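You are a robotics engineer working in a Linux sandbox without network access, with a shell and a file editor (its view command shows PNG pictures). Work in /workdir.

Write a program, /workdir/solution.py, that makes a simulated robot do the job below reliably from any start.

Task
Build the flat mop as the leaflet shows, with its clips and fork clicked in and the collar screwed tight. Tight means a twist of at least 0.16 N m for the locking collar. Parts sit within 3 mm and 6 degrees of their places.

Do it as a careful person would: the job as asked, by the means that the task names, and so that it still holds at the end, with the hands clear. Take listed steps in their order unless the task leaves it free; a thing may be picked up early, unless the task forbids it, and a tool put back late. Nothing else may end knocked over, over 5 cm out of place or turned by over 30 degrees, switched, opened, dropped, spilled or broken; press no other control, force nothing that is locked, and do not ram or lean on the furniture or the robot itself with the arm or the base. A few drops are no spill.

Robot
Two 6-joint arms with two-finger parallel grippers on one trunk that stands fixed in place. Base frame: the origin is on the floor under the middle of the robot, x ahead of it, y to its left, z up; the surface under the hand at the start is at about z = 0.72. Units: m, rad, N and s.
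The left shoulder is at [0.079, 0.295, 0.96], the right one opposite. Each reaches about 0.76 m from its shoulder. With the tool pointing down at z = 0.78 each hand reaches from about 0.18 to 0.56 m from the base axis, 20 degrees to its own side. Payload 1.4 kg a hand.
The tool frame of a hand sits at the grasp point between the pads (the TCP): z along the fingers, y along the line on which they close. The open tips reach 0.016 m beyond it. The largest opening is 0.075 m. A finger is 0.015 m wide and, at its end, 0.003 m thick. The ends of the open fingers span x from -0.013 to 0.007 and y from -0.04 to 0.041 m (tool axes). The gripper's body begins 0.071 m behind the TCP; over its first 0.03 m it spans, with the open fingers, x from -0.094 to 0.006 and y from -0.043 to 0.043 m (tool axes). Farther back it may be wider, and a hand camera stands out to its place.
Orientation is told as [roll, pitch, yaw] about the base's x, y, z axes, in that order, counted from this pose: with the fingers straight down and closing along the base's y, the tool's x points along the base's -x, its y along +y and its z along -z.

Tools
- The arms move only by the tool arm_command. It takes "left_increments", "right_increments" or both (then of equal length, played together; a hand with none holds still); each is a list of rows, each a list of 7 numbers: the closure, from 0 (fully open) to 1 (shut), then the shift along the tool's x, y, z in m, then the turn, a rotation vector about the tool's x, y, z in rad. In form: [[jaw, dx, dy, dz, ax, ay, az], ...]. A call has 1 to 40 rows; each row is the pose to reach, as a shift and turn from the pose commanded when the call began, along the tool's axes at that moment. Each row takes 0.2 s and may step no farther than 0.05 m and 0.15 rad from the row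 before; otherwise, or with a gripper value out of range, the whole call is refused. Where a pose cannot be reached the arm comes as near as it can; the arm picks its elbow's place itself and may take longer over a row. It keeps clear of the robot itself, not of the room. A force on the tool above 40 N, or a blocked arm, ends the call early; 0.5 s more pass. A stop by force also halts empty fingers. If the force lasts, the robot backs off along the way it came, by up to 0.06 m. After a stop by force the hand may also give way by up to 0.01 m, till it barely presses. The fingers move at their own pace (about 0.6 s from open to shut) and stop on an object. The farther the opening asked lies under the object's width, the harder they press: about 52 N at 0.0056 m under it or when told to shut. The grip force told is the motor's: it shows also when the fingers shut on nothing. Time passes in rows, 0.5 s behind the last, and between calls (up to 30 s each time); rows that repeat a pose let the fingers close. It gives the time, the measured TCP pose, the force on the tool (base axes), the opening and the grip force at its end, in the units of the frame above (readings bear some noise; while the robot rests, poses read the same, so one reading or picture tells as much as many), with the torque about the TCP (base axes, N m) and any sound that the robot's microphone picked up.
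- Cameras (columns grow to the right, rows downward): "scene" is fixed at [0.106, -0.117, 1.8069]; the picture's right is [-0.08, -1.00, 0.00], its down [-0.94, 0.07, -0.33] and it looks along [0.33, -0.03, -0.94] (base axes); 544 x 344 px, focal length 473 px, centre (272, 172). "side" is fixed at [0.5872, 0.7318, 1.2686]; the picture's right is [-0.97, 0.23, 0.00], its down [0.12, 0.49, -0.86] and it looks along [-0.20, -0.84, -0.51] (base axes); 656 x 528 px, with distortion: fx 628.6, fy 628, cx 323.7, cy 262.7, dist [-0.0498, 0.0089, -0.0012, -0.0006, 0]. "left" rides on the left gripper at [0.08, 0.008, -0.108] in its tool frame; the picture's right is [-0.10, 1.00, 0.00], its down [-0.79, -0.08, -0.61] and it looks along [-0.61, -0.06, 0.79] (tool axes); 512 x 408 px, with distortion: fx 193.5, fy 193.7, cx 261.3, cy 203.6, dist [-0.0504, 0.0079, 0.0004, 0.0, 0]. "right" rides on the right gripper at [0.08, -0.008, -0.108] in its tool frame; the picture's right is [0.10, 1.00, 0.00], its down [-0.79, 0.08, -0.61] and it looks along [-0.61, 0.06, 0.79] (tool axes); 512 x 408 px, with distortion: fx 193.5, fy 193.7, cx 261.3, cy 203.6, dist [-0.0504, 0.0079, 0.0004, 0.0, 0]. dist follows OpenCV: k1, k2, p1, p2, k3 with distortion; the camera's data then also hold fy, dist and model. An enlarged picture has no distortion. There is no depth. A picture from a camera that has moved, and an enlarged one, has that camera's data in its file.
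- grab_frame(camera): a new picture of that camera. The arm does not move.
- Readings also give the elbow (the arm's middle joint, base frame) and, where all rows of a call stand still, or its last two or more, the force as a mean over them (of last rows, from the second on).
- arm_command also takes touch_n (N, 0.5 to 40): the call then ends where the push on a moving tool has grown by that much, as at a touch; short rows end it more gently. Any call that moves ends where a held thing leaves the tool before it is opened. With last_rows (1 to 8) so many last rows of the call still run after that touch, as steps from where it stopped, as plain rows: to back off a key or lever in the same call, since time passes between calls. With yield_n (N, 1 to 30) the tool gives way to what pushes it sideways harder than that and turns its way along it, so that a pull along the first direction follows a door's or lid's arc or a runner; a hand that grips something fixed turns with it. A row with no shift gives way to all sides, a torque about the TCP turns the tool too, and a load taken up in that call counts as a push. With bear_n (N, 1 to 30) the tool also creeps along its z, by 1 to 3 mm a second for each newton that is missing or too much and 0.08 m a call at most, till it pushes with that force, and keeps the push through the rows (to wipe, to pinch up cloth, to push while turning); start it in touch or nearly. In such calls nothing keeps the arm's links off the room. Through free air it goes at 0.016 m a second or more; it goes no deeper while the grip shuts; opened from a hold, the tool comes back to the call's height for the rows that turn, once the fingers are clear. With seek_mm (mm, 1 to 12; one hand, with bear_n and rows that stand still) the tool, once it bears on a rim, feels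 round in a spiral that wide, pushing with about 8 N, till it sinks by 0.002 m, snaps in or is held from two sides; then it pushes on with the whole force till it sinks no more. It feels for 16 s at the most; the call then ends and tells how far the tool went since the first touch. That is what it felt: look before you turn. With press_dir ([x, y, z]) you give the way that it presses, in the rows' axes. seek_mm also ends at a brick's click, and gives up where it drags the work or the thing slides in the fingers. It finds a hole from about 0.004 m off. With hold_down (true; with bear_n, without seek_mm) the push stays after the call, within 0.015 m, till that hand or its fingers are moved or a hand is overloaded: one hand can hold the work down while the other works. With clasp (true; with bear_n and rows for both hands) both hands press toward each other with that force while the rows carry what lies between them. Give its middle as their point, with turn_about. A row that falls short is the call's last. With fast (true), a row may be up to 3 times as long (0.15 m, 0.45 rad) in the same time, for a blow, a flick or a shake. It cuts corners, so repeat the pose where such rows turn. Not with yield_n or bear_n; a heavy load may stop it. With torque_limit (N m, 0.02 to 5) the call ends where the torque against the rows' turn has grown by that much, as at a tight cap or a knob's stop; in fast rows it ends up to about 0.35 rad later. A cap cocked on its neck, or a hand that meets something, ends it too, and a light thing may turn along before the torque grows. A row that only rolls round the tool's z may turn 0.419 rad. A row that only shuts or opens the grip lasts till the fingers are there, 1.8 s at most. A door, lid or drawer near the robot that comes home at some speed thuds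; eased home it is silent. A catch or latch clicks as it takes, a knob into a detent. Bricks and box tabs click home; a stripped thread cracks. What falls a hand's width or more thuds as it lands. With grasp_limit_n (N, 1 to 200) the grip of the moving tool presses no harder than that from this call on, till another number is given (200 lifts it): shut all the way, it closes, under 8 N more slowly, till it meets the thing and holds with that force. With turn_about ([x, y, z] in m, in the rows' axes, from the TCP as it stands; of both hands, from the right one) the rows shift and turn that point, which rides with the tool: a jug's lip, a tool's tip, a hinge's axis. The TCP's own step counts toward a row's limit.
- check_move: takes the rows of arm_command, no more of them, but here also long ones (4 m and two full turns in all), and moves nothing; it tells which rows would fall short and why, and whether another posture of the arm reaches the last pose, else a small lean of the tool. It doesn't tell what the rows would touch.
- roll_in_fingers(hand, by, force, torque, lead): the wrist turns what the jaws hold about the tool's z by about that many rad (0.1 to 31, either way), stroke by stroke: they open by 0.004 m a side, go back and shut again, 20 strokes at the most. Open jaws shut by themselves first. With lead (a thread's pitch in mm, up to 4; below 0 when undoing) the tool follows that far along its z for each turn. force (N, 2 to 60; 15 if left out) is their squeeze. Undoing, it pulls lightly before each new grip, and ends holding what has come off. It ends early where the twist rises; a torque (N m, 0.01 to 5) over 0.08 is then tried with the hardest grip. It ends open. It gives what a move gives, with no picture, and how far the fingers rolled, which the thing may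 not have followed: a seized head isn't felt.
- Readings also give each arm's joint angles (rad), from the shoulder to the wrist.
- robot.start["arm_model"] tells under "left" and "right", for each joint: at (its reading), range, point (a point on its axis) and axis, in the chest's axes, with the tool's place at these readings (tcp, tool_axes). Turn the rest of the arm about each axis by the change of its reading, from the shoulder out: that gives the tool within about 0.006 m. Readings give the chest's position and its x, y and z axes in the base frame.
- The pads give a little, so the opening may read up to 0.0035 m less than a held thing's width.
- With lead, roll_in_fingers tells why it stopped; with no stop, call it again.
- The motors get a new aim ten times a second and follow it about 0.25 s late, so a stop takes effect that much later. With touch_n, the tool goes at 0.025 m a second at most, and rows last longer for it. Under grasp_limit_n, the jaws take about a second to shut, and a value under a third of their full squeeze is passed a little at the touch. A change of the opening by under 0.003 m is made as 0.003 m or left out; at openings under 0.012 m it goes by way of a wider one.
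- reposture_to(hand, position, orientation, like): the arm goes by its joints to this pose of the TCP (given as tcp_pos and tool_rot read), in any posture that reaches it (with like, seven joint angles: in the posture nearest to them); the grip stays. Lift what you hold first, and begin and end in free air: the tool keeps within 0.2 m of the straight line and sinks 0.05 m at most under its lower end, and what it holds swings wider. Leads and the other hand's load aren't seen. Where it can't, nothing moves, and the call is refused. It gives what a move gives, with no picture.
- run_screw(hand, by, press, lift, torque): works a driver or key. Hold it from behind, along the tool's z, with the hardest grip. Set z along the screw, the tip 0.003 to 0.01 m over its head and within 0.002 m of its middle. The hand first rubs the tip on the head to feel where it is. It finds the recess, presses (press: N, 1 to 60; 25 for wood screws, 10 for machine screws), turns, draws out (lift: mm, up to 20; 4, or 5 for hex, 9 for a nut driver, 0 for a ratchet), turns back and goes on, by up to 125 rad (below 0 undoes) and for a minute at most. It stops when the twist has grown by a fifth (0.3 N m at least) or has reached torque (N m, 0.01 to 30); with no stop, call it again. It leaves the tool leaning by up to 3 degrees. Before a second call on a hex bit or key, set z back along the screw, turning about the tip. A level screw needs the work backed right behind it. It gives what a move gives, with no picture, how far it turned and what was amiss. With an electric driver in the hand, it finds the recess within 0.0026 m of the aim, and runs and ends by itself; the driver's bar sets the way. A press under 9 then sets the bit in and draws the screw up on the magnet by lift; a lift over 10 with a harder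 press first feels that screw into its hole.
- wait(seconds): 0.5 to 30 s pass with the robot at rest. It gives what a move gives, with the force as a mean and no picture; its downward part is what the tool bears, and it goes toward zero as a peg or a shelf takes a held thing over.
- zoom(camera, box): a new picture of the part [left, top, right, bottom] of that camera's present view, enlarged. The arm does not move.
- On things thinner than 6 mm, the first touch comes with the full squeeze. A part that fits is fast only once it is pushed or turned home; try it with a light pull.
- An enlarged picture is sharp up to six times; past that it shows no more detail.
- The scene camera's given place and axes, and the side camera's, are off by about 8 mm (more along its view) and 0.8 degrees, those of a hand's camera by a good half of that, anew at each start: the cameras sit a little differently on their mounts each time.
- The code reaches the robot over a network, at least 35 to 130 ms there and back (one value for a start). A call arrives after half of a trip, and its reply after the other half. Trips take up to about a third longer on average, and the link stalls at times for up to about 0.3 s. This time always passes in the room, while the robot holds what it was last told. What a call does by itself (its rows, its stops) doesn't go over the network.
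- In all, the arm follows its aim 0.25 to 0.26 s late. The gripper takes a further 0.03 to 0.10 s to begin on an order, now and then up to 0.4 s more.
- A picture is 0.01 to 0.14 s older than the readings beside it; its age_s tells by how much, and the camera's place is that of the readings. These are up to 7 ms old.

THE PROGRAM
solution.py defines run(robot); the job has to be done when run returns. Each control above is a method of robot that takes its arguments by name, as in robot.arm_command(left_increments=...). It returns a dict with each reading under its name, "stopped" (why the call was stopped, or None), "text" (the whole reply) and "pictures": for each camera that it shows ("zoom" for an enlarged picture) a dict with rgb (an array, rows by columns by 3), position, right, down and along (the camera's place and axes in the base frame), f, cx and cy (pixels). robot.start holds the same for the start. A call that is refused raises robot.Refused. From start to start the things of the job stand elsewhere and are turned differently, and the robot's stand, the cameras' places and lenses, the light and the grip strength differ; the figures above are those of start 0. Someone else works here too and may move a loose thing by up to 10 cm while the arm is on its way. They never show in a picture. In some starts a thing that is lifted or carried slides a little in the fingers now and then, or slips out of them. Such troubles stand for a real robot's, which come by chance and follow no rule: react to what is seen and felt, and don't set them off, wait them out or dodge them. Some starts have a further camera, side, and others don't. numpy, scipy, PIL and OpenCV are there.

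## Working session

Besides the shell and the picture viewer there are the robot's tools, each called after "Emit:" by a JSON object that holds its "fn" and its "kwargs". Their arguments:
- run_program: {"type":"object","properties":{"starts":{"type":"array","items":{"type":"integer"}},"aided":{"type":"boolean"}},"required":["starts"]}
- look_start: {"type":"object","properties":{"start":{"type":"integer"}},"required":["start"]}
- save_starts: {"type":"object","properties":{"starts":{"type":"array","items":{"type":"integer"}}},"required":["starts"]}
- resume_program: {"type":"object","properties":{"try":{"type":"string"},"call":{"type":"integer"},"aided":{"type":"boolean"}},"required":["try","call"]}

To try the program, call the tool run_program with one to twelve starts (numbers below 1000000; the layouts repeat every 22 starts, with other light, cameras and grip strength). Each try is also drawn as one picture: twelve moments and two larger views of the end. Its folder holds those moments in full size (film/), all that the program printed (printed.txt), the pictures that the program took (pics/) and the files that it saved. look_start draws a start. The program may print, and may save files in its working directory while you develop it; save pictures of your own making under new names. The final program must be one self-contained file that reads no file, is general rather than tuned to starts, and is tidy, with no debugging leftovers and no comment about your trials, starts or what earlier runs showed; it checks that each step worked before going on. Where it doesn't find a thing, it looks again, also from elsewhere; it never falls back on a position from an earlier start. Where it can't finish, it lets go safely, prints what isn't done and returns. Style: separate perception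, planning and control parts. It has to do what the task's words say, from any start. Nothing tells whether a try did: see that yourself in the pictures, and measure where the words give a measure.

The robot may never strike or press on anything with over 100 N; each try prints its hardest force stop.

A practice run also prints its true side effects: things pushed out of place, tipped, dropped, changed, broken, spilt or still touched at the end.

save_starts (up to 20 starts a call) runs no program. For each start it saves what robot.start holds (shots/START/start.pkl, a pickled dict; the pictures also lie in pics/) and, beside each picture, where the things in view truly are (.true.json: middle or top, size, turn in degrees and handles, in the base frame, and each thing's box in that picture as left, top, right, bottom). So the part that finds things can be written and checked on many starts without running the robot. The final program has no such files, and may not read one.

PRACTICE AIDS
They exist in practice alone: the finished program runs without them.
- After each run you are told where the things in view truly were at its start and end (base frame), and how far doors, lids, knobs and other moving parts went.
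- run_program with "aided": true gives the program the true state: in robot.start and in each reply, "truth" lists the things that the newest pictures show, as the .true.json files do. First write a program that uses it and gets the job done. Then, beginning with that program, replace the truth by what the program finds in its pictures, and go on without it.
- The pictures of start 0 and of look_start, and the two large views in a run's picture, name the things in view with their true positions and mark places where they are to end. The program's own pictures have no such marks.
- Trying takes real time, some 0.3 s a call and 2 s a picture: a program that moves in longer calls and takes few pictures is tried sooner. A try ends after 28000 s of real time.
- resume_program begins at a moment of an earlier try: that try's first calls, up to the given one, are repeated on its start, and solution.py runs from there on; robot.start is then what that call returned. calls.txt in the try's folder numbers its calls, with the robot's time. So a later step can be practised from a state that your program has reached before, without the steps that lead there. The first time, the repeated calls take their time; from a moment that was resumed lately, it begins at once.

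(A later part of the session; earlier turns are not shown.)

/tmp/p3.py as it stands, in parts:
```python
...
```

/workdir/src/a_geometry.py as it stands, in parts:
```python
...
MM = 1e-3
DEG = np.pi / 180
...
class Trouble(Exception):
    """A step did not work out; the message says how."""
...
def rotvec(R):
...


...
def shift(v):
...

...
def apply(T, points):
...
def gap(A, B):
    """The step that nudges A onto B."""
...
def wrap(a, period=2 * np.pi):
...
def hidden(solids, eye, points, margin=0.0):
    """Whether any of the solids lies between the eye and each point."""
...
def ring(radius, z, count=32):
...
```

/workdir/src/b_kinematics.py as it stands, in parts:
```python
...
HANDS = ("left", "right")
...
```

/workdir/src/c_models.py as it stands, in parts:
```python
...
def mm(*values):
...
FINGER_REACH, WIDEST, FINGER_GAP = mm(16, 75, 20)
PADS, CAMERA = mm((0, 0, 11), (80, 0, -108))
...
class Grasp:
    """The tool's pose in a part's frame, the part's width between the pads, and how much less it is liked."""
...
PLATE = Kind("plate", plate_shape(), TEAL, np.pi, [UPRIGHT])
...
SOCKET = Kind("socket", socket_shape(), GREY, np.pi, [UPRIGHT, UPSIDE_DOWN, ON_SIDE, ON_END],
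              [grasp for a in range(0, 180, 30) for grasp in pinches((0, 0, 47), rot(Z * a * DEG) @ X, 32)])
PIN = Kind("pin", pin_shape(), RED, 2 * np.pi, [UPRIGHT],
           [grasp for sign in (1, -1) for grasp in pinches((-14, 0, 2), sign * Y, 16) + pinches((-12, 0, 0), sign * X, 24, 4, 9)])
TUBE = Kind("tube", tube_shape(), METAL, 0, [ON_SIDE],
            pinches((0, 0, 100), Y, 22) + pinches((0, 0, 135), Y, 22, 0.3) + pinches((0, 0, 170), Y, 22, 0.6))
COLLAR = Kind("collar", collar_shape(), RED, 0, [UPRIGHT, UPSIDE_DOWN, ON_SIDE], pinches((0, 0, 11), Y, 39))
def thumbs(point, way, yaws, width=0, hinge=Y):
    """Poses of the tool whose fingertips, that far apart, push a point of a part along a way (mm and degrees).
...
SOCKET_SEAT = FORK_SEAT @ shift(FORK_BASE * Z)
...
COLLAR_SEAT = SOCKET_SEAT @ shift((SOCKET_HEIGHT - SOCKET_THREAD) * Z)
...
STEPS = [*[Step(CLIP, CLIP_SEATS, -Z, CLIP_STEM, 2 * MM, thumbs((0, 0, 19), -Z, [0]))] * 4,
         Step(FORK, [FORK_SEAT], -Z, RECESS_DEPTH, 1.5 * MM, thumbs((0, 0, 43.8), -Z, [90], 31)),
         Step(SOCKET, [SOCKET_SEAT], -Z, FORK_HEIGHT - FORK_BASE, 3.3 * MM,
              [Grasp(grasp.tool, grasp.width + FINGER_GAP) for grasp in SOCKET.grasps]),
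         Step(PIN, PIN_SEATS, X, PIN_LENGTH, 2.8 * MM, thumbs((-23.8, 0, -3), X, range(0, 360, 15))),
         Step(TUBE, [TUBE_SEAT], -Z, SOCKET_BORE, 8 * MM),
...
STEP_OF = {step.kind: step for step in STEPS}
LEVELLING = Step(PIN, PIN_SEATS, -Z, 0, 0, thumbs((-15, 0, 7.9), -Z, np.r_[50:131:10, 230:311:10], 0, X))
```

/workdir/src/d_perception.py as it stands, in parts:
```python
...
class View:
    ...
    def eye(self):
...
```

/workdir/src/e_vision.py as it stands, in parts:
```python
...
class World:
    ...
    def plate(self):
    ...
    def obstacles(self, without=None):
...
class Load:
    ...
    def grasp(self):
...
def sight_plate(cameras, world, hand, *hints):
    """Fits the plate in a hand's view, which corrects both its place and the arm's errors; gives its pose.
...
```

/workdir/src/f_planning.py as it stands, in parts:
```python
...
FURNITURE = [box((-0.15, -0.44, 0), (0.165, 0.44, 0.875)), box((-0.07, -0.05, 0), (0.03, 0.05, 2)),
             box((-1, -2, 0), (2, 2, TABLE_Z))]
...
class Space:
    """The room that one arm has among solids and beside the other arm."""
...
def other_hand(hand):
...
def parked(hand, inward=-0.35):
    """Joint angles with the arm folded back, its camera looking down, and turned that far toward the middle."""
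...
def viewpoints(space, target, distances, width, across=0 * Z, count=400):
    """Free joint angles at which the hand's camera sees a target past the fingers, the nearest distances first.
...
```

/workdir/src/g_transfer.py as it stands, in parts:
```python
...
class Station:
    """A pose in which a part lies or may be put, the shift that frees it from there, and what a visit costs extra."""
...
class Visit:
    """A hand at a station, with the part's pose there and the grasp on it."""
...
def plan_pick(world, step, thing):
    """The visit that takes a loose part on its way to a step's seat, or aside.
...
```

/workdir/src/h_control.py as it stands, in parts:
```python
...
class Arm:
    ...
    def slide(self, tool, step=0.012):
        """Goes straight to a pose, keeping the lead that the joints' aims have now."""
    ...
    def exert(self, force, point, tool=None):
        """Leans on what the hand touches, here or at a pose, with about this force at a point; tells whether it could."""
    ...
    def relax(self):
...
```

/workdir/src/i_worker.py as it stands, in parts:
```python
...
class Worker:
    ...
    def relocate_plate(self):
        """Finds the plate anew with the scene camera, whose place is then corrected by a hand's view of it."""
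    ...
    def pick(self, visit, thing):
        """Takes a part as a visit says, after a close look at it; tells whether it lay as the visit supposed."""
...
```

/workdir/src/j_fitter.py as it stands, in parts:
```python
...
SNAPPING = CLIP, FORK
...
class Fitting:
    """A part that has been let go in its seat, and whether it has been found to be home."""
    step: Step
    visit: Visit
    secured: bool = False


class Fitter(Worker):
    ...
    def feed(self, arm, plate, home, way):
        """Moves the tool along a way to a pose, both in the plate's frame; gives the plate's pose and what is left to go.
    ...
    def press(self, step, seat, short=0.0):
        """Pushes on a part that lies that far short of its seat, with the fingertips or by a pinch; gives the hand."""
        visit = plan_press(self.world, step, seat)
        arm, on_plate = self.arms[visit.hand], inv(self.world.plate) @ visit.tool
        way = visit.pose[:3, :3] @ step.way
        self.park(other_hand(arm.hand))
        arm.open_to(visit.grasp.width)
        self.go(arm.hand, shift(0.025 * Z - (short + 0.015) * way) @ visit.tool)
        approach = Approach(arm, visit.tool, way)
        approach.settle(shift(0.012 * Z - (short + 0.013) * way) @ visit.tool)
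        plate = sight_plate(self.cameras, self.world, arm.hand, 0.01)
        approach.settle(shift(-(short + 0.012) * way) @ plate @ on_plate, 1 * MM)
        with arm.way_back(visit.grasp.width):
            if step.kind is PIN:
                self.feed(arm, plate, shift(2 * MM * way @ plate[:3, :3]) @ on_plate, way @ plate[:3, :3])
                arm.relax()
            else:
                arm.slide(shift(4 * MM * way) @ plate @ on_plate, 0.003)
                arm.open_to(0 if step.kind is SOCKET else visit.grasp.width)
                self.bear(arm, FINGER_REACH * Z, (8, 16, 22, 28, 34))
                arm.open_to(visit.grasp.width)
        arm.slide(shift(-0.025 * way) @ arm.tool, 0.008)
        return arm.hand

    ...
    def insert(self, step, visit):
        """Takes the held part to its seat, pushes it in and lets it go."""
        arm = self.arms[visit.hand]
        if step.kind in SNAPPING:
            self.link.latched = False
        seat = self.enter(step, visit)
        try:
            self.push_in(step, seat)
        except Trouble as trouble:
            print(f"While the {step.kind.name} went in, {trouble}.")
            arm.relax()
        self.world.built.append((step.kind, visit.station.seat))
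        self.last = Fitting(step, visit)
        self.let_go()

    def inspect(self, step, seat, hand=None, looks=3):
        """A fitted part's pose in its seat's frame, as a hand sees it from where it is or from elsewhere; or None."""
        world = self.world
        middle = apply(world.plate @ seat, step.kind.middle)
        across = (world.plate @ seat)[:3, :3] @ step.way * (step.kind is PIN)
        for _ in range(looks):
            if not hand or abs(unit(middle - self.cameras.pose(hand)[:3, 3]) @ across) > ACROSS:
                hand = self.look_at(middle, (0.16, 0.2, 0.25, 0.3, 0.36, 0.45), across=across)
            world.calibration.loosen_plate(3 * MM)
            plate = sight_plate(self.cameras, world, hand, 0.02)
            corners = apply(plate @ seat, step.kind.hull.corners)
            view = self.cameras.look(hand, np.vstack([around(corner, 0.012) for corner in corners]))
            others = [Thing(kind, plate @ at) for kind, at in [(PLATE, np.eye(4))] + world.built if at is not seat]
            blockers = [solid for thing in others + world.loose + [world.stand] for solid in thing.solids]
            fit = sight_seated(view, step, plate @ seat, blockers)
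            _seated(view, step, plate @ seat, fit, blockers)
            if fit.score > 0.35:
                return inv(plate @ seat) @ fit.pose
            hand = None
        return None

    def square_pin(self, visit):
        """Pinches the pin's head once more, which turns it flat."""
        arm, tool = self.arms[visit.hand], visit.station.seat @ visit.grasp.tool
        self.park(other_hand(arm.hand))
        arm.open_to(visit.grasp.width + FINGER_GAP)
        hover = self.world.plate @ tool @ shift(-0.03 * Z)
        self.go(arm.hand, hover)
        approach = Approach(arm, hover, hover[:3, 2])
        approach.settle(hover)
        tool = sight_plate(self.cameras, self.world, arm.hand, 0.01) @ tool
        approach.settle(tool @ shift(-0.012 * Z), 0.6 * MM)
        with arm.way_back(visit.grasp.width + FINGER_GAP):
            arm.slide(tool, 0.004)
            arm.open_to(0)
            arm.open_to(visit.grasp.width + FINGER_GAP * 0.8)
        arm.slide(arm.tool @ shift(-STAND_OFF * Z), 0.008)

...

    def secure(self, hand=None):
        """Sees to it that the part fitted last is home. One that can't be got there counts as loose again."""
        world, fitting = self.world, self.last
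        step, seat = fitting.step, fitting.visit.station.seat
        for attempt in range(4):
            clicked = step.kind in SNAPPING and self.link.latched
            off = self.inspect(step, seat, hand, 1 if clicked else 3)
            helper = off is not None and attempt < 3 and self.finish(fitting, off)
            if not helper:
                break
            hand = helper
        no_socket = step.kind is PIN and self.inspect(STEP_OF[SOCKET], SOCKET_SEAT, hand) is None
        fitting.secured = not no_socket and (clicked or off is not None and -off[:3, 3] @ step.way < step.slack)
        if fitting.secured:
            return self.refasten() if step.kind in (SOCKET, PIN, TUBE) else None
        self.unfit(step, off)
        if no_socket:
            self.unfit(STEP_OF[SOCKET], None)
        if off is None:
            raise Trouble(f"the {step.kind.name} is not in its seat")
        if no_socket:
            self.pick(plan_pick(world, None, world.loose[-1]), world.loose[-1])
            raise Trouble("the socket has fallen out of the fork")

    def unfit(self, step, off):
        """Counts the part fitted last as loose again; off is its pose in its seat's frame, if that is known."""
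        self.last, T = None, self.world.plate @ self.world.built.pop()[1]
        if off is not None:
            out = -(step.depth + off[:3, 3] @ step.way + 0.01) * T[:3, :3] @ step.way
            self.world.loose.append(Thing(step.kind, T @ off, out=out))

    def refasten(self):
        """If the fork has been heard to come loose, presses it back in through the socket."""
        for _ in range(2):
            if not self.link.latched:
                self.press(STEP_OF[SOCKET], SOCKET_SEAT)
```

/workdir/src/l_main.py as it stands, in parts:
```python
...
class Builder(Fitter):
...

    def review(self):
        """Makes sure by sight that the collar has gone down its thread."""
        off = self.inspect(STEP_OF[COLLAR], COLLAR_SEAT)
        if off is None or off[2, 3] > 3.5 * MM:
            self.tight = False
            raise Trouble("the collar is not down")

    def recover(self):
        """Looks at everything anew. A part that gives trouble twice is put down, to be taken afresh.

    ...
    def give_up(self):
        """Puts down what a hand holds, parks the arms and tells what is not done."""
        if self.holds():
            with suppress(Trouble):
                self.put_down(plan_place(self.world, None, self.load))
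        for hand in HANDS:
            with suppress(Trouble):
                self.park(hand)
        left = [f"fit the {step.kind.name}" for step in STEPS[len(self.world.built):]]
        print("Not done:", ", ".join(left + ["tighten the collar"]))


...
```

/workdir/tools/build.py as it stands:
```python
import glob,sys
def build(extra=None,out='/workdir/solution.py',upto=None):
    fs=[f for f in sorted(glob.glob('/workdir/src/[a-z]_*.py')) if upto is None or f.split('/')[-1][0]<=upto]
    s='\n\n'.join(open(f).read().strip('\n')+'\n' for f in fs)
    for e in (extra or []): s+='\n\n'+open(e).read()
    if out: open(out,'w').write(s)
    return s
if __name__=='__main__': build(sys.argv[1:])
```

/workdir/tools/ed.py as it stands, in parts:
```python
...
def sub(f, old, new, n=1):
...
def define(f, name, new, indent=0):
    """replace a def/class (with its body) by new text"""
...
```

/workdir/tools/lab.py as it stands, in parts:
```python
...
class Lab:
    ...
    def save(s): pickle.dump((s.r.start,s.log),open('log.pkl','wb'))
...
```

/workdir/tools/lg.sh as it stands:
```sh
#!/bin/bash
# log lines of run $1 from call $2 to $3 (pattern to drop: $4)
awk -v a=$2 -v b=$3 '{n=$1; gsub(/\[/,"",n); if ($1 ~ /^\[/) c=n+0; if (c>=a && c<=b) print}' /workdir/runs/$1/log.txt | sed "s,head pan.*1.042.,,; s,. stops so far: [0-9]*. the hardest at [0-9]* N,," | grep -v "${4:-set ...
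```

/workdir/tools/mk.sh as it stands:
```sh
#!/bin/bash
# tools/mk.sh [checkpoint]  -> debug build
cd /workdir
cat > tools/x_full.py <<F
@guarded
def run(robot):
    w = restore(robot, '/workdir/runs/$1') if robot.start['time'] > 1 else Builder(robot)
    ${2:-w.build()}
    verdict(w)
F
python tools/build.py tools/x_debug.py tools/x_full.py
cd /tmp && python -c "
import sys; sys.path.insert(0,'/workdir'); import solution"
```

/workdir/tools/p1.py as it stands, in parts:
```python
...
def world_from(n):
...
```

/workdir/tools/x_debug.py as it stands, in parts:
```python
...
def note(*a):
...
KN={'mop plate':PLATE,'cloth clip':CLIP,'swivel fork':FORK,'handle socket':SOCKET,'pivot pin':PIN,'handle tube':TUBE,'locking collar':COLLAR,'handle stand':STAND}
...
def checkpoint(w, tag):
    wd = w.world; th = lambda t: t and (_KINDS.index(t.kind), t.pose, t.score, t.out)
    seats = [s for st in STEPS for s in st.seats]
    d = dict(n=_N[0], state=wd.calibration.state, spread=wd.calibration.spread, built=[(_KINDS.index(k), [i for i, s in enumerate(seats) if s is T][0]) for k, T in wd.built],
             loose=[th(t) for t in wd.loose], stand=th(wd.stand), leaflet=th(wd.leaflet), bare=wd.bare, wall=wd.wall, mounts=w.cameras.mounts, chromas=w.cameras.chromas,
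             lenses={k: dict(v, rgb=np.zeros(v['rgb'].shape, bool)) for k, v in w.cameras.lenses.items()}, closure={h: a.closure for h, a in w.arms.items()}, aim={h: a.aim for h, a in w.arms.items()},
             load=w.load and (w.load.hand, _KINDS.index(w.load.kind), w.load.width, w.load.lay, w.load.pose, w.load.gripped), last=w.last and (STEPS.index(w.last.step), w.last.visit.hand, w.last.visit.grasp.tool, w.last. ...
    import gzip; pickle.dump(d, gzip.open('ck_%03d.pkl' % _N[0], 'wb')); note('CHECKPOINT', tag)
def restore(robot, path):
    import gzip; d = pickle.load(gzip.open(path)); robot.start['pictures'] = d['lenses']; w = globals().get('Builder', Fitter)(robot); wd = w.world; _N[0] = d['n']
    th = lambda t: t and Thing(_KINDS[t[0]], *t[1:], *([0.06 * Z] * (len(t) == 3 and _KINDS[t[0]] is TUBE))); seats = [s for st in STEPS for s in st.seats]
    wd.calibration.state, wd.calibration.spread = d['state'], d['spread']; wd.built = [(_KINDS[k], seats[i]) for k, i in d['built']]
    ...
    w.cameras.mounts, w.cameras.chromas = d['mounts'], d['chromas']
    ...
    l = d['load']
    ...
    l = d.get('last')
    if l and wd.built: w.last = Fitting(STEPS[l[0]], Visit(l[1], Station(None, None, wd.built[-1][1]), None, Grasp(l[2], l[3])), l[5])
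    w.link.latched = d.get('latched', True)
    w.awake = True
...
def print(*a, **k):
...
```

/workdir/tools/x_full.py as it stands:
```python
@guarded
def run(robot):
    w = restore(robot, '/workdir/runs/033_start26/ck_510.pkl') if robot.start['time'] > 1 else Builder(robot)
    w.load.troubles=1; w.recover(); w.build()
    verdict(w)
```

```bash
cd /workdir; python - <<'E'
import sys; sys.path.insert(0,'tools')
from ed import *
sub('c_models','''thumbs((-15, 0, 7.9), -Z, np.r_[50:131:10, 230:311:10], 0, X))''','''thumbs((-17, 0, 7.9), -Z, np.r_[45:136:9, 225:316:9], 0, X))''')
sub('j_fitter','''            if step.kind is PIN:
                self.feed(arm, plate, shift(2 * MM * way @ plate[:3, :3]) @ on_plate, way @ plate[:3, :3])
                arm.relax()
''','''            if step is LEVELLING:
                arm.slide(shift(2 * MM * way) @ plate @ on_plate, 0.002)
                arm.exert(2 * way, apply(arm.tool, FINGER_REACH * Z))
                arm.relax()
            elif step.kind is PIN:
                self.feed(arm, plate, shift(2 * MM * way @ plate[:3, :3]) @ on_plate, way @ plate[:3, :3])
                arm.relax()
''')
E
tools/py tools/p3.py | grep NONE; ls runs/042_start26/ck_* | tr '\n' ' '; tail -5 runs/042_start26/calls.txt; tail -8 runs/042_start26/log.txt | cut -c1-200
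```

```text
11 r t4 y-240 r t19 y-54 | r t25 y90 NONE | 0.9s
runs/042_start26/ck_534.pkl runs/042_start26/ck_557.pkl runs/042_start26/ck_573.pkl runs/042_start26/ck_586.pkl runs/042_start26/ck_638.pkl runs/042_start26/ck_649.pkl runs/042_start26/ck_666.pkl runs/042_start26/ck_718.pkl runs/042_start26/ck_746.pkl 1111 1812.0 s arm_command
1112 1812.1 s zoom
1113 1812.4 s zoom
1114 1816.7 s arm_command
1115 1816.8 s zoom
[1105 53s]   t 6.7 0.349 tw 0.273 F [-2.3 -1.5 -1. ] off [-2.03 -0.71 -0.83] co 114.0 so -101.0 fo 83.0 pl 83.0 0.817
[1107 53s]   cmd right 1 {} F [ 1.2  0.4 -1.4] T [ 0.   -0.08  0.01] w 58.8 | 
[1109 53s]   cmd right 10 {} F [-0.6  0.1 -0.1] T [ 0.03 -0.01 -0.04] w 58.8 | right hand out of reach, approached as far as the arm can: row 5 (row 5: joint 6 at its end (1 is at the shoulder); short
[1112 56s]   plate 0.87 0.90 n185 err [-5.8  1.1  0.6] true [0.318, -0.051, 0.729] yaw 83.0 tilt 0 yaw 83.0
[1112 56s]    fused [-0.08 -0.04  0.06] [0.23 0.24 0.12] of [-0.06 -0.06 -0.5 ]
[1113 56s] SEATED collar [ 0.59  0.46 -0.13 -1.14  0.14  0.59] 0.898 err [-6.2  1.5  0.9] true [0.318, -0.051, 0.817] yaw 115.0 tilt 0
[1114 56s] VERDICT so [ 0  0 54] y-2 t0 | pi [13  0 33] y-1 t8 | tu [  0   0 159] y0 t0 | cl [-95  24  10] y0 t0 | cl [ 95 -24  10] y0 t0 | cl [-95 -23  10] y0 t0 | cl [95 22 10] y0 t0 | fo [ 0  0 22]
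[1114 56s] END
```

```bash
cd /workdir; cat > tools/x_lev.py <<'E'
@guarded
def run(robot):
    w = restore(robot, '/workdir/runs/042_start26/ck_746.pkl'); _N[0] = 1114
    for a in w.arms.values(): a.aim = a.reading; a.closure = 1 - a.width / WIDEST
    w.relocate_plate()
    step = STEP_OF[PIN]; seat = next(at for kind, at in w.world.built if kind is PIN); hand = None
    def look(tag, hand):
        off = w.inspect(step, seat, hand)
        d = {KN.get(t['name']): t for n, t in sorted(((n, t) for ts in _TRUTH.values() for n, t in ts), key=lambda x: x[0])}
        note('LEV', tag, None if off is None else gap(np.eye(4), off)[[0, 3]] * (1000, 1 / DEG), 'true tilt', d[PIN]['tilt'], 'out %.1f' % (1000 * np.linalg.norm(np.subtract(d[PIN]['centre'], d[PLATE]['centre'])[:2]) - 10.4), 'plate', d[PLATE]['centre'], w.link.latched)
        return off
    off = look('start', None)
    hand = w.press(step, seat, max(-off[0, 3], 0)); look('pushed', hand)
    for side in (0, 6, -6, 7, -7):
        if side:
            hand = w.press(LEVELLING, seat @ shift(mm(0, side + np.sign(side) * 3, -1)), 0.003); look('rolled', hand)
        hand = w.press(LEVELLING, seat, 0.003); look('level', hand)
        hand = w.press(LEVELLING, seat, 0.003); look('level', hand)
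E
python tools/build.py tools/x_debug.py tools/x_lev.py
```

```text
(no output)
```

Emit:
{"fn": "resume_program", "kwargs": {"try": "042_start26", "call": 1114, "aided": true}}

```text
start 26: the program ran to its end; ended at 1828 s after 9 calls; force stops 0; side effects: none; picture: runs/043_start26/film.png
truly, at the start (base frame, m): mop plate middle [0.327, -0.039, 0.729], turned 84.0 degrees; handle socket middle [0.417, -0.226, 0.759], turned -175.0 degrees; pivot pin middle [0.534, -0.099, 0.728], turned -76.0 degrees; handle tube middle [0.57, -0.392, 0.834], turned -75.0 degrees; cloth clip middle [0.567, -0.214, 0.73], turned -41.0 degrees; cloth clip middle [0.364, 0.199, 0.73], turned 118.0 degrees; cloth clip middle [0.68, 0.001, 0.73], turned -25.0 degrees; cloth clip middle [0.599, -0.056, 0.73], turned 176.0 degrees; swivel fork middle [0.487, -0.194, 0.736], turned 62.0 degrees; locking collar middle [0.575, -0.298, 0.733], turned -55.0 degrees; handle stand middle [0.57, -0.392, 0.745], turned -75.0 degrees; brown card box lid flap middle [0.533, 0.275, 0.721], turned to 0.0 degrees (shut 90.0, open 0.0); brown card box right lid wing middle [0.432, 0.371, 0.721], turned to 0.0 degrees (shut 90.0, open 0.0); leaflet middle [0.735, -0.418, 0.853], turned -88.0 degrees
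truly, at the end (base frame, m): mop plate middle [0.318, -0.054, 0.729], turned 82.0 degrees; handle socket middle [0.318, -0.054, 0.783], turned -101.0 degrees; pivot pin middle [0.32, -0.04, 0.762], turned 82.0 degrees; handle tube middle [0.318, -0.054, 0.888], turned 110.0 degrees; cloth clip middle [0.283, -0.145, 0.739], turned 149.0 degrees; cloth clip middle [0.354, 0.037, 0.739], turned 40.0 degrees; cloth clip middle [0.328, -0.151, 0.739], turned 67.0 degrees; cloth clip middle [0.308, 0.043, 0.739], turned -130.0 degrees; swivel fork middle [0.318, -0.054, 0.751], turned 82.0 degrees; locking collar middle [0.318, -0.054, 0.817], turned 116.0 degrees; brown card box right lid wing middle [0.432, 0.371, 0.721], turned to 0.0 degrees (shut 90.0, open 0.0); brown card box right back ear middle [0.422, 0.478, 0.721], turned to 0.0 degrees (shut 90.0, open 0.0); brown card box right side middle [0.422, 0.587, 0.721], turned to 0.0 degrees (shut 90.0, open 0.0); brown card box lid middle [0.533, 0.374, 0.721], turned to 0.0 degrees (shut 90.0, open 0.0); brown card box lid flap middle [0.533, 0.275, 0.721], turned to 0.0 degrees (shut 90.0, open 0.0); brown card box back wall middle [0.533, 0.478, 0.721], turned to -0.0 degrees (shut 90.0, open 0.0)
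truly, parts that move: brown card box lid flap turns from 90 (shut) to 0 (open) degrees: 0 at the start, 0 to 0 on the way, 0 at the end; brown card box right lid wing turns from 90 (shut) to 0 (open) degrees: 0 at the start, 0 to 0 on the way, 0 at the end; brown card box right back ear turns from 90 (shut) to 0 (open) degrees: 0 at the start, 0 to 0 on the way, 0 at the end; brown card box lid turns from 90 (shut) to 0 (open) degrees: 0 at the start, 0 to 0 on the way, 0 at the end; brown card box right side turns from 90 (shut) to 0 (open) degrees: 0 at the start, 0 to 0 on the way, 0 at the end; brown card box back wall turns from 90 (shut) to 0 (open) degrees: -0 at the start, -0 to -0 on the way, -0 at the end; brown card box left lid wing turns from 90 (shut) to 0 (open) degrees: 0 at the start, 0 to 0 on the way, 0 at the end
ended: Trouble('the plate is not where it was')
```

```bash
cd /workdir; cut -c1-200 runs/043_start26/log.txt | tail -32; tail -12 runs/043_start26/calls.txt
```

```text
[1118 2s]   plate 0.64 0.70 n352 
[1120 2s]   plate 0.82 0.91 n182 err [-6.1  1.8  0.9] true [0.318, -0.054, 0.729] yaw 82.0 tilt 0 yaw 82.5
[1120 2s]    fused [ 0.27  0.32 -0.49] [ 0.09 -0.14  0.05] of [ 0.31  0.36 -0.83]
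[1123 3s]   plate 0.05 0.16 n177 err [8.  4.3 3.8] true [0.318, -0.054, 0.729] yaw 82.0 tilt 0 yaw 82.2
[1123 3s] Traceback (most recent call last):
  File "solution.py", line 2856, in run
    try: f(robot)
         ~^^^^^^^
  File "solution.py", line 2901, in run
    off = look('start', None)
  File "solution.py", line 2897, in look
    off = w.inspect(step, seat, hand)
  File "solution.py", line 2427, in inspect
    plate = sight_plate(self.cameras, world, hand, 0.02)
  File "solution.py", line 1267, in sight_plate
    arm, fit = cameras.arms[hand], fit_plate(cameras, world, hand, *hints)
                                   ~~~~~~~~~^^^^^^^^^^^^^^^^^^^^^^^^^^^^^^
  File "solution.py", line 2797, in outer
    res = inner(*a, **k); return res
  File "solution.py", line 1258, in fit_plate
    raise Trouble("the plate is not where it was")
<run_path>.Trouble: the plate is not where it was

[1123 3s] END
1112 1813.2 s zoom
1113 1813.6 s zoom
1114 1817.8 s arm_command
1115 1817.9 s zoom
1116 1818.0 s zoom
1117 1818.3 s zoom
1118 1818.7 s zoom
1119 1821.3 s arm_command
1120 1821.5 s zoom
1121 1824.2 s arm_command
1122 1828.1 s arm_command
1123 1828.2 s zoom
```

```bash
cd /workdir; ls runs/043_start26/fit_* ; python -c "
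from PIL import Image
import glob
fs=sorted(glob.glob('runs/043_start26/fit_112*'))
ims=[Image.open(f) for f in fs]
W=sum(i.width for i in ims);H=max(i.height for i in ims)
o=Image.new('RGB',(W,H));x=0
for i in ims:o.paste(i,(x,0));x+=i.width
o.save('view/a.png')"; grep -n "def fit_plate" -A42 src/e_vision.py
```

```text
runs/043_start26/fit_1118_plate.jpg
runs/043_start26/fit_1120_plate.jpg
runs/043_start26/fit_1123_plate.jpg
151:def fit_plate(cameras, world, hand, radius=0.0, close_ups=(), load=None):
152-    """Fits the plate in a hand's view; with a radius, it is first searched for that far around its last place."""
153-    arm, T = cameras.arms[hand], world.plate
154-    views = [cameras.look(hand, np.vstack([around(corner, 0.01 + radius) for corner in world.built_things()[0].hull.corners])),
155-             *close_ups]
156-    things = world.loose + [world.stand] + [load and Thing(load.kind, arm.tool @ load.pose)]
157-    blockers = [solid for thing in things if thing for solid in thing.solids]
158-    shape, starts = world.assembly(), [T]
159-    if radius:
160-        turned, grain = [T @ turn(Z * a * radius) for a in (-4, -2, 0, 2, 4)], max(3 * MM, radius / 6)
161-        starts += match(shape, turned, disc(radius, grain), views[0], grain, blockers, keep=2)
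162-    if radius > 0.02:
163-        starts.append(find_near(PLATE, turned[1:4], views[0], radius, 10, blockers).pose)
164-    fit = max((fit_edges(shape, T, views, belief(0.01, 0.05), 4 * MM, blockers) for T in starts), key=lambda fit: fit.score)
165-    if fit.score < 0.45:
166-        raise Trouble("the plate is not where it was")
167-    return fit
168-
169-
170-def sight_plate(cameras, world, hand, *hints):
171-    """Fits the plate in a hand's view, which corrects both its place and the arm's errors; gives its pose.
172-
173-    What this view tells little about is taken from the earlier ones.
174-    """
175-    arm, fit = cameras.arms[hand], fit_plate(cameras, world, hand, *hints)
176-    in_tool = inv(arm.tool) @ fit.pose
177-    world.calibration.update(hand, arm.reading, fit)
178-    seen, known = arm.tool @ in_tool, belief(1.2 * MM, 0.3 * DEG)
179-    step = np.linalg.solve(fit.information / 4 + known, known @ gap(seen, world.plate))
180-    note("   fused", step[:3] * 1000, step[3:] / DEG, "of", gap(seen, world.plate)[:3] * 1000)
181-    return nudge(seen, step)
182-
183-
184-def sight_load(view, tool, load, blockers=()):
185-    """The load as a view shows it in the fingers, where it may have slid or, if nothing else fits, swung far."""
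186-    pads, held = tool @ shift(PADS), shift(-PADS) @ load.gripped
187-    shape = load.kind.shape.moved(held)
188-    prior = belief(mm(1.5, 0.5, 1.5), 0.5 * DEG, tool[:3, :3])
189-    fit = kept = fit_edges(shape, tool @ load.pose @ inv(held), [view], prior, 2.5 * MM, blockers, pads)
190-    prior = belief(mm(3, 0.5, 3), np.array([0.7, 2, 0.7]) * DEG, tool[:3, :3])
191-    for swings in ((0,), range(-42, 43, 6)):
192-        swung = [pads @ turn(Y * a * DEG) for a in swings]
193-        starts = match(shape, swung, disc(0.014, 2 * MM, tool[:3, 0], tool[:3, 2]), view, 2 * MM, blockers)
```

View /workdir/view/a.png

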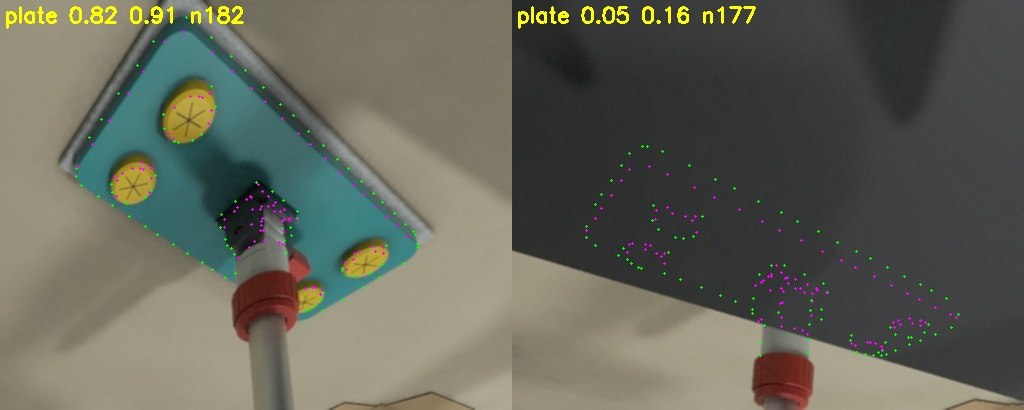

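```bash
cd /workdir; sed -n 60,148p src/f_planning.py; grep -n "class World" -A62 src/e_vision.py | grep -n "def \|FURN"
```

```text
    def admits(self, tool, width):
        """Whether the hand can be at a pose, if only just."""
        return self.calibration.posture(self.hand, tool)[1] > 0 and self.clearance_at(tool, width) > -3 * MM

    def route(self, start, goal, width, load, margin):
        """Joint angles to pass through from start to goal, or None: the shortest free way in a lazy roadmap."""
        ends = np.array([start, goal])
        tools = forward(self.hand, ends)
        allowed = np.minimum(self.clearance(ends, width, load), margin) - 2 * MM
        nodes = [start, goal]
        for T in tools:
            inward = unit((ARM_BASE[self.hand] - T[:3, 3]) * (1, 1, 0))
            for step in (0.04 * Z, 0.09 * Z, 0.16 * Z + 0.04 * inward, 0.1 * Z + 0.1 * inward, -0.07 * T[:3, 2],
                         -0.14 * T[:3, 2]):
                q, spare = inverse(self.hand, shift(step) @ T)
                nodes += [q] if spare > 0 else []
        chance = np.random.default_rng(0)
        nodes += list(start + (goal - start) * chance.random((60, 1))
                      + chance.normal((0, -0.35, 0, 0, 0, 0), (0.35, 0.3, 0.3, 0.3, 0.2, 0.3), (60, 6)))
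        nodes = np.clip(nodes, JOINT_LOW + 0.05, JOINT_HIGH - 0.05)
        nodes[:, 2] = np.maximum(nodes[:, 2], FOREARM_BEND + 0.35)
        nodes[:2] = ends

        def free(q):
            places = forward(self.hand, q)[:, None, :3, 3]
            needed = (allowed + 0.15 * np.linalg.norm(places - tools[:, :3, 3], axis=-1)).min(axis=1)
            return self.clearance(q, width, load) > np.minimum(needed, margin)

        nodes = nodes[np.r_[True, True, free(nodes[2:])]]
        length = joint_distance(nodes[:, None], nodes)
        cost, checked = length + 0.05, set()
        for _ in range(300):
            before = dijkstra(cost, indices=0, return_predecessors=True)[1]
            if before[1] < 0:
                break
            path = [1]
            while path[0] != 0:
                path.insert(0, before[path[0]])
            for a, b in zip(path, path[1:]):
                if (a, b) not in checked:
                    checked.add((a, b))
                    if not free(np.linspace(nodes[a], nodes[b], int(length[a, b] / 0.015) + 3)[1:-1]).all():
                        cost[a, b] = cost[b, a] = np.inf
                        break
            else:
                return nodes[path]
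        return None


def joint_distance(a, b):
    """About how far the hand's parts travel between two postures."""
    return np.linalg.norm((a - b) * (0.5, 0.5, 0.45, 0.25, 0.18, 0.12), axis=-1)


def other_hand(hand):
    return HANDS[hand == "left"]


def parked(hand, inward=-0.35):
    """Joint angles with the arm folded back, its camera looking down, and turned that far toward the middle."""
    return np.array([-inward if hand == "left" else inward, -0.75, 2.2, 1.05, 0, 0])


def viewpoints(space, target, distances, width, across=0 * Z, count=400):
    """Free joint angles at which the hand's camera sees a target past the fingers, the nearest distances first.

    The line of sight may be asked to run across a direction.
    """
    chance, sight, found = np.random.default_rng(1), unit((-0.35, 0, 0.94)), []
    for distance in distances:
        yaws = heading(target - ARM_BASE[space.hand]) + chance.uniform(-1.4, 1.4, count)
        R = spins(Z, yaws) @ spins(-Y, chance.uniform(-0.5, 0.9, count)) @ TOOL_DOWN
        poses = transforms(R, target - R @ (CAMERA + distance * sight))
        poses = poses[(space.strain(poses) < 0.7) & (np.abs(R @ sight @ across) < ACROSS)][:40]
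        if len(poses):
            found += list(inverse(space.hand, poses[space.clearance_at(poses, width) >= 0.03])[0])
        if len(found) >= 25:
            break
    return found


def beside(space, tool, load, point):
    """A pose near the tool's from which its camera sees the most around a point past the load and the fingers."""
    poses = np.array([shift(offset) @ tool for offset in np.vstack([ring(r, 0.006, 12) for r in (0.035, 0.05)])])
    solids = finger_solids(load.width) + [load.kind.hull.moved(load.pose)]
    spots = np.vstack([point + ring(0.012, z, 8) for z in (0, -0.022)])
    unseen = np.array([hidden(solids, CAMERA, apply(inv(T), spots), 2 * MM).mean() for T in poses])
    cost = 3 * unseen + 0.3 * space.strain(poses) + 10 * np.linalg.norm((poses - tool)[:, :3, 3], axis=1)
    return poses[np.where(space.clearance_at(poses, load.width, load.cloud) > 5 * MM, cost, np.inf).argmin()]
4:83-    def __init__(self, calibration):
11:90-    def plate(self):
14:93-    def built_things(self):
17:96-    def fixtures(self):
20:99-    def assembly(self):
25:104-    def free_seats(self, step):
28:107-    def obstacles(self, without=None):
34:113-    def blockers(self, without=None):
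50:129-    def cloud(self):
54:133-    def grasp(self):
58:137-def find_plate(cameras, wide):
```

```bash
cd /workdir; python - <<'E'
import sys; sys.path.insert(0,'tools')
from ed import *
sub('f_planning','''        if len(poses):
            found += list(''','''        poses = poses[[not hidden(FURNITURE[:1], apply(T, CAMERA), target + ring(0.05, 0, 6), 0).any() for T in poses]]
        if len(poses):
            found += list(''')
sub('f_planning','sees a target past the fingers, the nearest distances first.','sees a target past the fingers and the trunk, the nearest first.')
E
grep -n "^def hidden" -A16 src/*.py | cut -c1-170; python tools/build.py tools/x_debug.py tools/x_lev.py; cat > /tmp/t.py <<'E'
from p1 import *
for n in (0,4,7):
    w=world_from(n); 
    for h in HANDS:
        sp=Space(h,w.calibration,w.obstacles(),parked(other_hand(h))); t0=time.time()
        print(len(viewpoints(sp,w.plate[:3,3],(0.16, 0.2, 0.25, 0.3, 0.36, 0.45),0.05,w.plate[:3,0])),len(viewpoints(sp,np.array([2,0,1.]),(0.16,),0.05)),time.time()-t0)
E
cp /tmp/t.py tools/t_.py; tools/py tools/t_.py
```

```text
src/a_geometry.py:185:def hidden(solids, eye, points, margin=0.0):
src/a_geometry.py-186-    """Whether any of the solids lies between the eye and each point."""
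src/a_geometry.py-187-    result = np.zeros(len(points), bool)
src/a_geometry.py-188-    for solid in solids:
src/a_geometry.py-189-        result |= solid.crossed(eye, points, margin)
src/a_geometry.py-190-    return result
src/a_geometry.py-191-
src/a_geometry.py-192-
src/a_geometry.py-193-def box(low, high):
src/a_geometry.py-194-    return Solid(list(itertools.product(*zip(low, high))))
src/a_geometry.py-195-
src/a_geometry.py-196-
src/a_geometry.py-197-def ring(radius, z, count=32):
src/a_geometry.py-198-    a = (np.arange(count) + 0.5) * 2 * np.pi / count
src/a_geometry.py-199-    return np.c_[radius * np.cos(a), radius * np.sin(a), np.full(count, z)]
src/a_geometry.py-200-
src/a_geometry.py-201-
40 0 0.0794827938079834
57 0 0.050560951232910156
25 0 0.03412580490112305
56 0 0.0583651065826416
29 0 0.03940534591674805
49 0 0.07367658615112305
```

Emit:
{"fn": "resume_program", "kwargs": {"try": "042_start26", "call": 1114, "aided": true}}

```text
start 26: the program ran to its end; ended at 2110 s after 192 calls; force stops 0; side effects: none; picture: runs/044_start26/film.png
truly, at the start (base frame, m): mop plate middle [0.327, -0.039, 0.729], turned 84.0 degrees; handle socket middle [0.417, -0.226, 0.759], turned -175.0 degrees; pivot pin middle [0.534, -0.099, 0.728], turned -76.0 degrees; handle tube middle [0.57, -0.392, 0.834], turned -75.0 degrees; cloth clip middle [0.567, -0.214, 0.73], turned -41.0 degrees; cloth clip middle [0.364, 0.199, 0.73], turned 118.0 degrees; cloth clip middle [0.68, 0.001, 0.73], turned -25.0 degrees; cloth clip middle [0.599, -0.056, 0.73], turned 176.0 degrees; swivel fork middle [0.487, -0.194, 0.736], turned 62.0 degrees; locking collar middle [0.575, -0.298, 0.733], turned -55.0 degrees; handle stand middle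 [0.57, -0.392, 0.745], turned -75.0 degrees; brown card box lid flap middle [0.533, 0.275, 0.721], turned to 0.0 degrees (shut 90.0, open 0.0); brown card box right lid wing middle [0.432, 0.371, 0.721], turned to 0.0 degrees (shut 90.0, open 0.0); leaflet middle [0.735, -0.418, 0.853], turned -88.0 degrees
truly, at the end (base frame, m): mop plate middle [0.318, -0.054, 0.729], turned 82.0 degrees; handle socket middle [0.318, -0.054, 0.783], turned -101.0 degrees; pivot pin middle [0.32, -0.043, 0.762], turned 83.0 degrees; handle tube middle [0.319, -0.054, 0.888], turned 110.0 degrees; cloth clip middle [0.283, -0.145, 0.739], turned 149.0 degrees; cloth clip middle [0.354, 0.037, 0.739], turned 40.0 degrees; cloth clip middle [0.328, -0.151, 0.739], turned 67.0 degrees; cloth clip middle [0.308, 0.043, 0.739], turned -130.0 degrees; swivel fork middle [0.318, -0.054, 0.751], turned 82.0 degrees; locking collar middle [0.318, -0.054, 0.817], turned 116.0 degrees; brown card box right lid wing middle [0.432, 0.371, 0.721], turned to 0.0 degrees (shut 90.0, open 0.0); brown card box lid flap middle [0.533, 0.275, 0.721], turned to 0.0 degrees (shut 90.0, open 0.0); brown card box right back ear middle [0.422, 0.478, 0.721], turned to 0.0 degrees (shut 90.0, open 0.0); brown card box right side middle [0.422, 0.587, 0.721], turned to 0.0 degrees (shut 90.0, open 0.0); brown card box lid middle [0.533, 0.374, 0.721], turned to 0.0 degrees (shut 90.0, open 0.0); brown card box back wall middle [0.533, 0.478, 0.721], turned to -0.0 degrees (shut 90.0, open 0.0)
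truly, parts that move: brown card box lid flap turns from 90 (shut) to 0 (open) degrees: 0 at the start, 0 to 0 on the way, 0 at the end; brown card box right lid wing turns from 90 (shut) to 0 (open) degrees: 0 at the start, 0 to 0 on the way, 0 at the end; brown card box right back ear turns from 90 (shut) to 0 (open) degrees: 0 at the start, 0 to 0 on the way, 0 at the end; brown card box right side turns from 90 (shut) to 0 (open) degrees: 0 at the start, 0 to 0 on the way, 0 at the end; brown card box lid turns from 90 (shut) to 0 (open) degrees: 0 at the start, 0 to 0 on the way, 0 at the end; brown card box back wall turns from 90 (shut) to 0 (open) degrees: -0 at the start, -0 to -0 on the way, -0 at the end
```

```bash
cd /workdir; grep "LEV\|Trouble" runs/044_start26/log.txt | cut -c1-200
```

```text
[1124 2s] LEV start [-3.37  8.4 ] true tilt 8 out 3.7 plate [0.318, -0.054, 0.729] True
[1146 5s] LEV pushed [-0.27  9.  ] true tilt 8 out 0.8 plate [0.318, -0.054, 0.729] True
[1157 6s] LEV level [-0.43 -2.62] true tilt 4 out 0.8 plate [0.318, -0.054, 0.729] True
[1168 7s] LEV level [-0.45  0.01] true tilt 3 out 0.8 plate [0.318, -0.054, 0.729] True
[1179 8s] LEV rolled [ -0.13 -33.1 ] true tilt 31 out 0.8 plate [0.318, -0.054, 0.729] True
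[1190 10s] LEV level [ -0.45 -22.62] true tilt 25 out 0.8 plate [0.318, -0.054, 0.729] True
[1201 11s] LEV level [-0.46 -3.43] true tilt 5 out 0.8 plate [0.318, -0.054, 0.729] True
[1213 12s] LEV rolled [-0.56  0.39] true tilt 2 out 0.8 plate [0.318, -0.054, 0.729] True
[1224 13s] LEV level [-0.47 -0.36] true tilt 3 out 0.8 plate [0.318, -0.054, 0.729] True
[1235 14s] LEV level [-0.42 -0.38] true tilt 3 out 0.8 plate [0.318, -0.054, 0.729] True
[1248 15s] LEV rolled [ -0.17 -30.31] true tilt 28 out 0.8 plate [0.318, -0.054, 0.729] True
[1259 17s] LEV level [ -0.45 -22.2 ] true tilt 23 out 0.8 plate [0.318, -0.054, 0.729] True
[1270 18s] LEV level [-0.5  -6.55] true tilt 8 out 0.8 plate [0.318, -0.054, 0.729] True
[1282 19s] LEV rolled [-0.47  5.07] true tilt 9 out 0.8 plate [0.318, -0.054, 0.729] True
[1294 20s] LEV level [-0.49 -1.51] true tilt 3 out 0.8 plate [0.318, -0.054, 0.729] True
[1306 21s] LEV level [-0.42 -0.13] true tilt 3 out 0.8 plate [0.318, -0.054, 0.729] True
```

```bash
cd /workdir; python - <<'E'
import sys; sys.path.insert(0,'tools')
from ed import *
define('j_fitter','square_pin','',4)
sub('j_fitter','''    step: Step
    visit: Visit
    secured''','''    step: Step
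    seat: np.ndarray
    secured''')
sub('j_fitter','Fitting(step, visit)','Fitting(step, visit.station.seat)')
define('j_fitter','finish','',4)
define('j_fitter','secure','''    def secure(self, hand=None):
        """Sees to it that the part fitted last is home. One that can't be got there counts as loose again."""
        world, fitting = self.world, self.last
        step, seat = fitting.step, fitting.seat
        for attempt in range(4):
            clicked = step.kind in SNAPPING and self.link.latched
            off = self.inspect(step, seat, hand, 1 if clicked else 3)
            short = np.inf if off is None else -off[:3, 3] @ step.way
            needs_push = short > 1.8 * MM if step.kind is PIN else step.kind in SNAPPING and not clicked
            if off is None or attempt == 3 or not needs_push:
                break
            hand = self.press(step, seat, max(short, 0))
        no_socket = step.kind is PIN and self.inspect(STEP_OF[SOCKET], SOCKET_SEAT, hand) is None
        fitting.secured = not no_socket and (clicked or short < step.slack)
        if fitting.secured:
            return self.refasten() if step.kind in (SOCKET, PIN, TUBE) else None
        self.unfit(step, off)
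        if no_socket:
            self.unfit(STEP_OF[SOCKET], None)
        if off is None:
            raise Trouble(f"the {step.kind.name} is not in its seat")
        if no_socket:
            self.pick(plan_pick(world, None, world.loose[-1]), world.loose[-1])
            raise Trouble("the socket has fallen out of the fork")

    def dress_pin(self):
        """Pushes the pin home if it has crept out, and presses its head level if it has rolled."""
        step, hand = STEP_OF[PIN], None
        seat = next(at for kind, at in self.world.built if kind is PIN)
        for _ in range(8):
            off = self.inspect(step, seat, hand)
            if off is None:
                raise Trouble("the pin is not in its seat")
            if -off[0, 3] > 1.3 * MM:
                hand = self.press(step, seat, -off[0, 3])
            elif abs(wrap(rotvec(off[:3, :3])[0], np.pi / 2)) > 2.5 * DEG:
                hand = self.press(LEVELLING, seat, 3 * MM)
            else:
                return
        raise Trouble("the pin does not stay square in its seat")''',4)
sub('j_fitter','''        for _ in range(looks):
            if not hand or''','''        for left in reversed(range(looks)):
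            if not hand or''')
sub('j_fitter','''            plate = sight_plate(self.cameras, world, hand, 0.02)
            corners''','''            try:
                plate = sight_plate(self.cameras, world, hand, 0.02)
            except Trouble:
                if not left:
                    raise
                hand = None
                continue
            corners''')
sub('tools/x_debug.py','''(STEPS.index(w.last.step), w.last.visit.hand, w.last.visit.grasp.tool, w.last.visit.grasp.width, w.link.latched, w.last.secured)''','''(STEPS.index(w.last.step), 0, 0, 0, w.link.latched, w.last.secured)''')
sub('tools/x_debug.py','''Visit(l[1], Station(None, None, wd.built[-1][1]), None, Grasp(l[2], l[3]))''','wd.built[-1][1]')
E
grep -n "\.visit\b" src/*.py
```

```text
(no output)
```

```bash
cd /workdir; python - <<'E'
import sys; sys.path.insert(0,'tools')
from ed import *
define('l_main','review','''    def review(self):
        """Makes sure that the collar has gone down its thread, and makes good what screwing it has worked loose."""
        off = self.inspect(STEP_OF[COLLAR], COLLAR_SEAT)
        if off is None or off[2, 3] > 3.5 * MM:
            self.tight = False
            raise Trouble("the collar is not down")
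        checkpoint(self, "review")
        self.refasten()
        self.dress_pin()''',4)
sub('l_main','''left + ["tighten the collar"]))''','''left + ["tighten the collar"] * (not self.tight) + ["set the pin square"]))''')
E
sed -n 596,603p runs/033_start27/calls.txt; tools/lg.sh 033_start27 585 602 | tail -12; tools/mk.sh 033_start27/ck_601.pkl 'w.link.latched=False; w.refasten(); note("LATCH", w.link.latched); w.park(*HANDS)'
```

```text
596 995.1 s arm_command
597 997.8 s arm_command
598 997.9 s zoom
599 998.2 s zoom
600 998.8 s zoom
601 999.2 s zoom
602 1004.8 s arm_command
603 1008.5 s arm_command
[590] plate 0.80 0.92 n150 err [2.4 0.9 0.] true [0.415, -0.109, 0.729] yaw -168.0 tilt 0 yaw 11.8
[590] fused [-0.07 -0.02 -0.04] [-0.02 0.05 -0.03] of [-1.16 -0.87 -0.03]
[598] plate 0.74 0.91 n164 err [0.3 -1. 0.7] true [0.415, -0.109, 0.729] yaw -168.0 tilt 0 yaw 11.6
[598] fused [0. 0.01 -0.11] [0.02 -0. -0.01] of [0.07 0.1 -0.71]
[599] SEATED pin [-0.27 0.05 -0.45 -1.52 0.13 -0.35] 0.962 err [0.1 -1.1 0.5] true [0.405, -0.111, 0.763] yaw -169.0 tilt 3
[600] plate 0.81 0.93 n165 err [0.3 -1. 0.6] true [0.415, -0.109, 0.729] yaw -168.0 tilt 0 yaw 11.6
[600] fused [0. 0.01 -0.09] [0.02 -0.01 -0.] of [0.01 0.02 -0.58]
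[601] SEATED socket [0.7 0.07 0.9 0.15 -0.31 -0.] 0.693 err [-0.7 -1.9 -1.2] true [0.416, -0.108, 0.784] yaw 11.0 tilt 0
[601] plan r-21,r-22 cost 0.453 at [0.48 -0.29 0.84] spare 116
```

Emit:
{"fn": "resume_program", "kwargs": {"try": "033_start27", "call": 597, "aided": true}}

```text
start 27: the program ran to its end; ended at 1081 s after 42 calls; force stops 0; side effects: none; picture: runs/045_start27/film.png
truly, at the start (base frame, m): mop plate middle [0.41, -0.107, 0.729], turned -168.0 degrees; handle socket middle [0.645, -0.304, 0.759], turned -56.0 degrees; pivot pin middle [0.614, -0.088, 0.728], turned -143.0 degrees; handle tube middle [0.481, -0.281, 0.834], turned -56.0 degrees; cloth clip middle [0.5, 0.135, 0.73], turned -147.0 degrees; cloth clip middle [0.541, 0.057, 0.73], turned 12.0 degrees; cloth clip middle [0.621, 0.058, 0.73], turned -107.0 degrees; cloth clip middle [0.575, 0.198, 0.73], turned -5.0 degrees; swivel fork middle [0.367, 0.061, 0.736], turned 71.0 degrees; locking collar middle [0.305, -0.238, 0.733], turned -25.0 degrees; brown card box right back ear middle [0.422, 0.578, 0.721], turned to 0.0 degrees (shut 90.0, open 0.0); brown card box right lid wing middle [0.432, 0.471, 0.721], turned to 0.0 degrees (shut 90.0, open 0.0); handle stand middle [0.481, -0.281, 0.745], turned -56.0 degrees; brown card box right side middle [0.422, 0.687, 0.721], turned to 0.0 degrees (shut 90.0, open 0.0); brown card box lid middle [0.533, 0.474, 0.721], turned to 0.0 degrees (shut 90.0, open 0.0); brown card box back wall middle [0.533, 0.578, 0.721], turned to -0.0 degrees (shut 90.0, open 0.0)
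truly, at the end (base frame, m): mop plate middle [0.408, -0.109, 0.729], turned -168.0 degrees; handle socket middle [0.409, -0.11, 0.783], turned 13.0 degrees; pivot pin middle [0.386, -0.114, 0.761], turned -168.0 degrees; handle tube middle [0.481, -0.281, 0.834], turned -56.0 degrees; cloth clip middle [0.496, -0.068, 0.739], turned -74.0 degrees; cloth clip middle [0.505, -0.113, 0.739], turned -53.0 degrees; cloth clip middle [0.319, -0.151, 0.739], turned -173.0 degrees; cloth clip middle [0.31, -0.106, 0.739], turned 159.0 degrees; swivel fork middle [0.408, -0.109, 0.751], turned 13.0 degrees; locking collar middle [0.305, -0.238, 0.733], turned -25.0 degrees; handle stand middle [0.481, -0.281, 0.745], turned -56.0 degrees; brown card box right lid wing middle [0.432, 0.471, 0.721], turned to 0.0 degrees (shut 90.0, open 0.0); brown card box right back ear middle [0.422, 0.578, 0.721], turned to 0.0 degrees (shut 90.0, open 0.0); brown card box lid flap middle [0.533, 0.375, 0.721], turned to 0.0 degrees (shut 90.0, open 0.0)
truly, parts that move: brown card box right back ear turns from 90 (shut) to 0 (open) degrees: 0 at the start, 0 to 0 on the way, 0 at the end; brown card box right lid wing turns from 90 (shut) to 0 (open) degrees: 0 at the start, 0 to 0 on the way, 0 at the end; brown card box right side turns from 90 (shut) to 0 (open) degrees: 0 at the start, 0 to 0 on the way, 0 at the end; brown card box lid turns from 90 (shut) to 0 (open) degrees: 0 at the start, 0 to 0 on the way, 0 at the end; brown card box back wall turns from 90 (shut) to 0 (open) degrees: -0 at the start, -0 to -0 on the way, -0 at the end; brown card box lid flap turns from 90 (shut) to 0 (open) degrees: 0 at the start, 0 to 0 on the way, 0 at the end
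```

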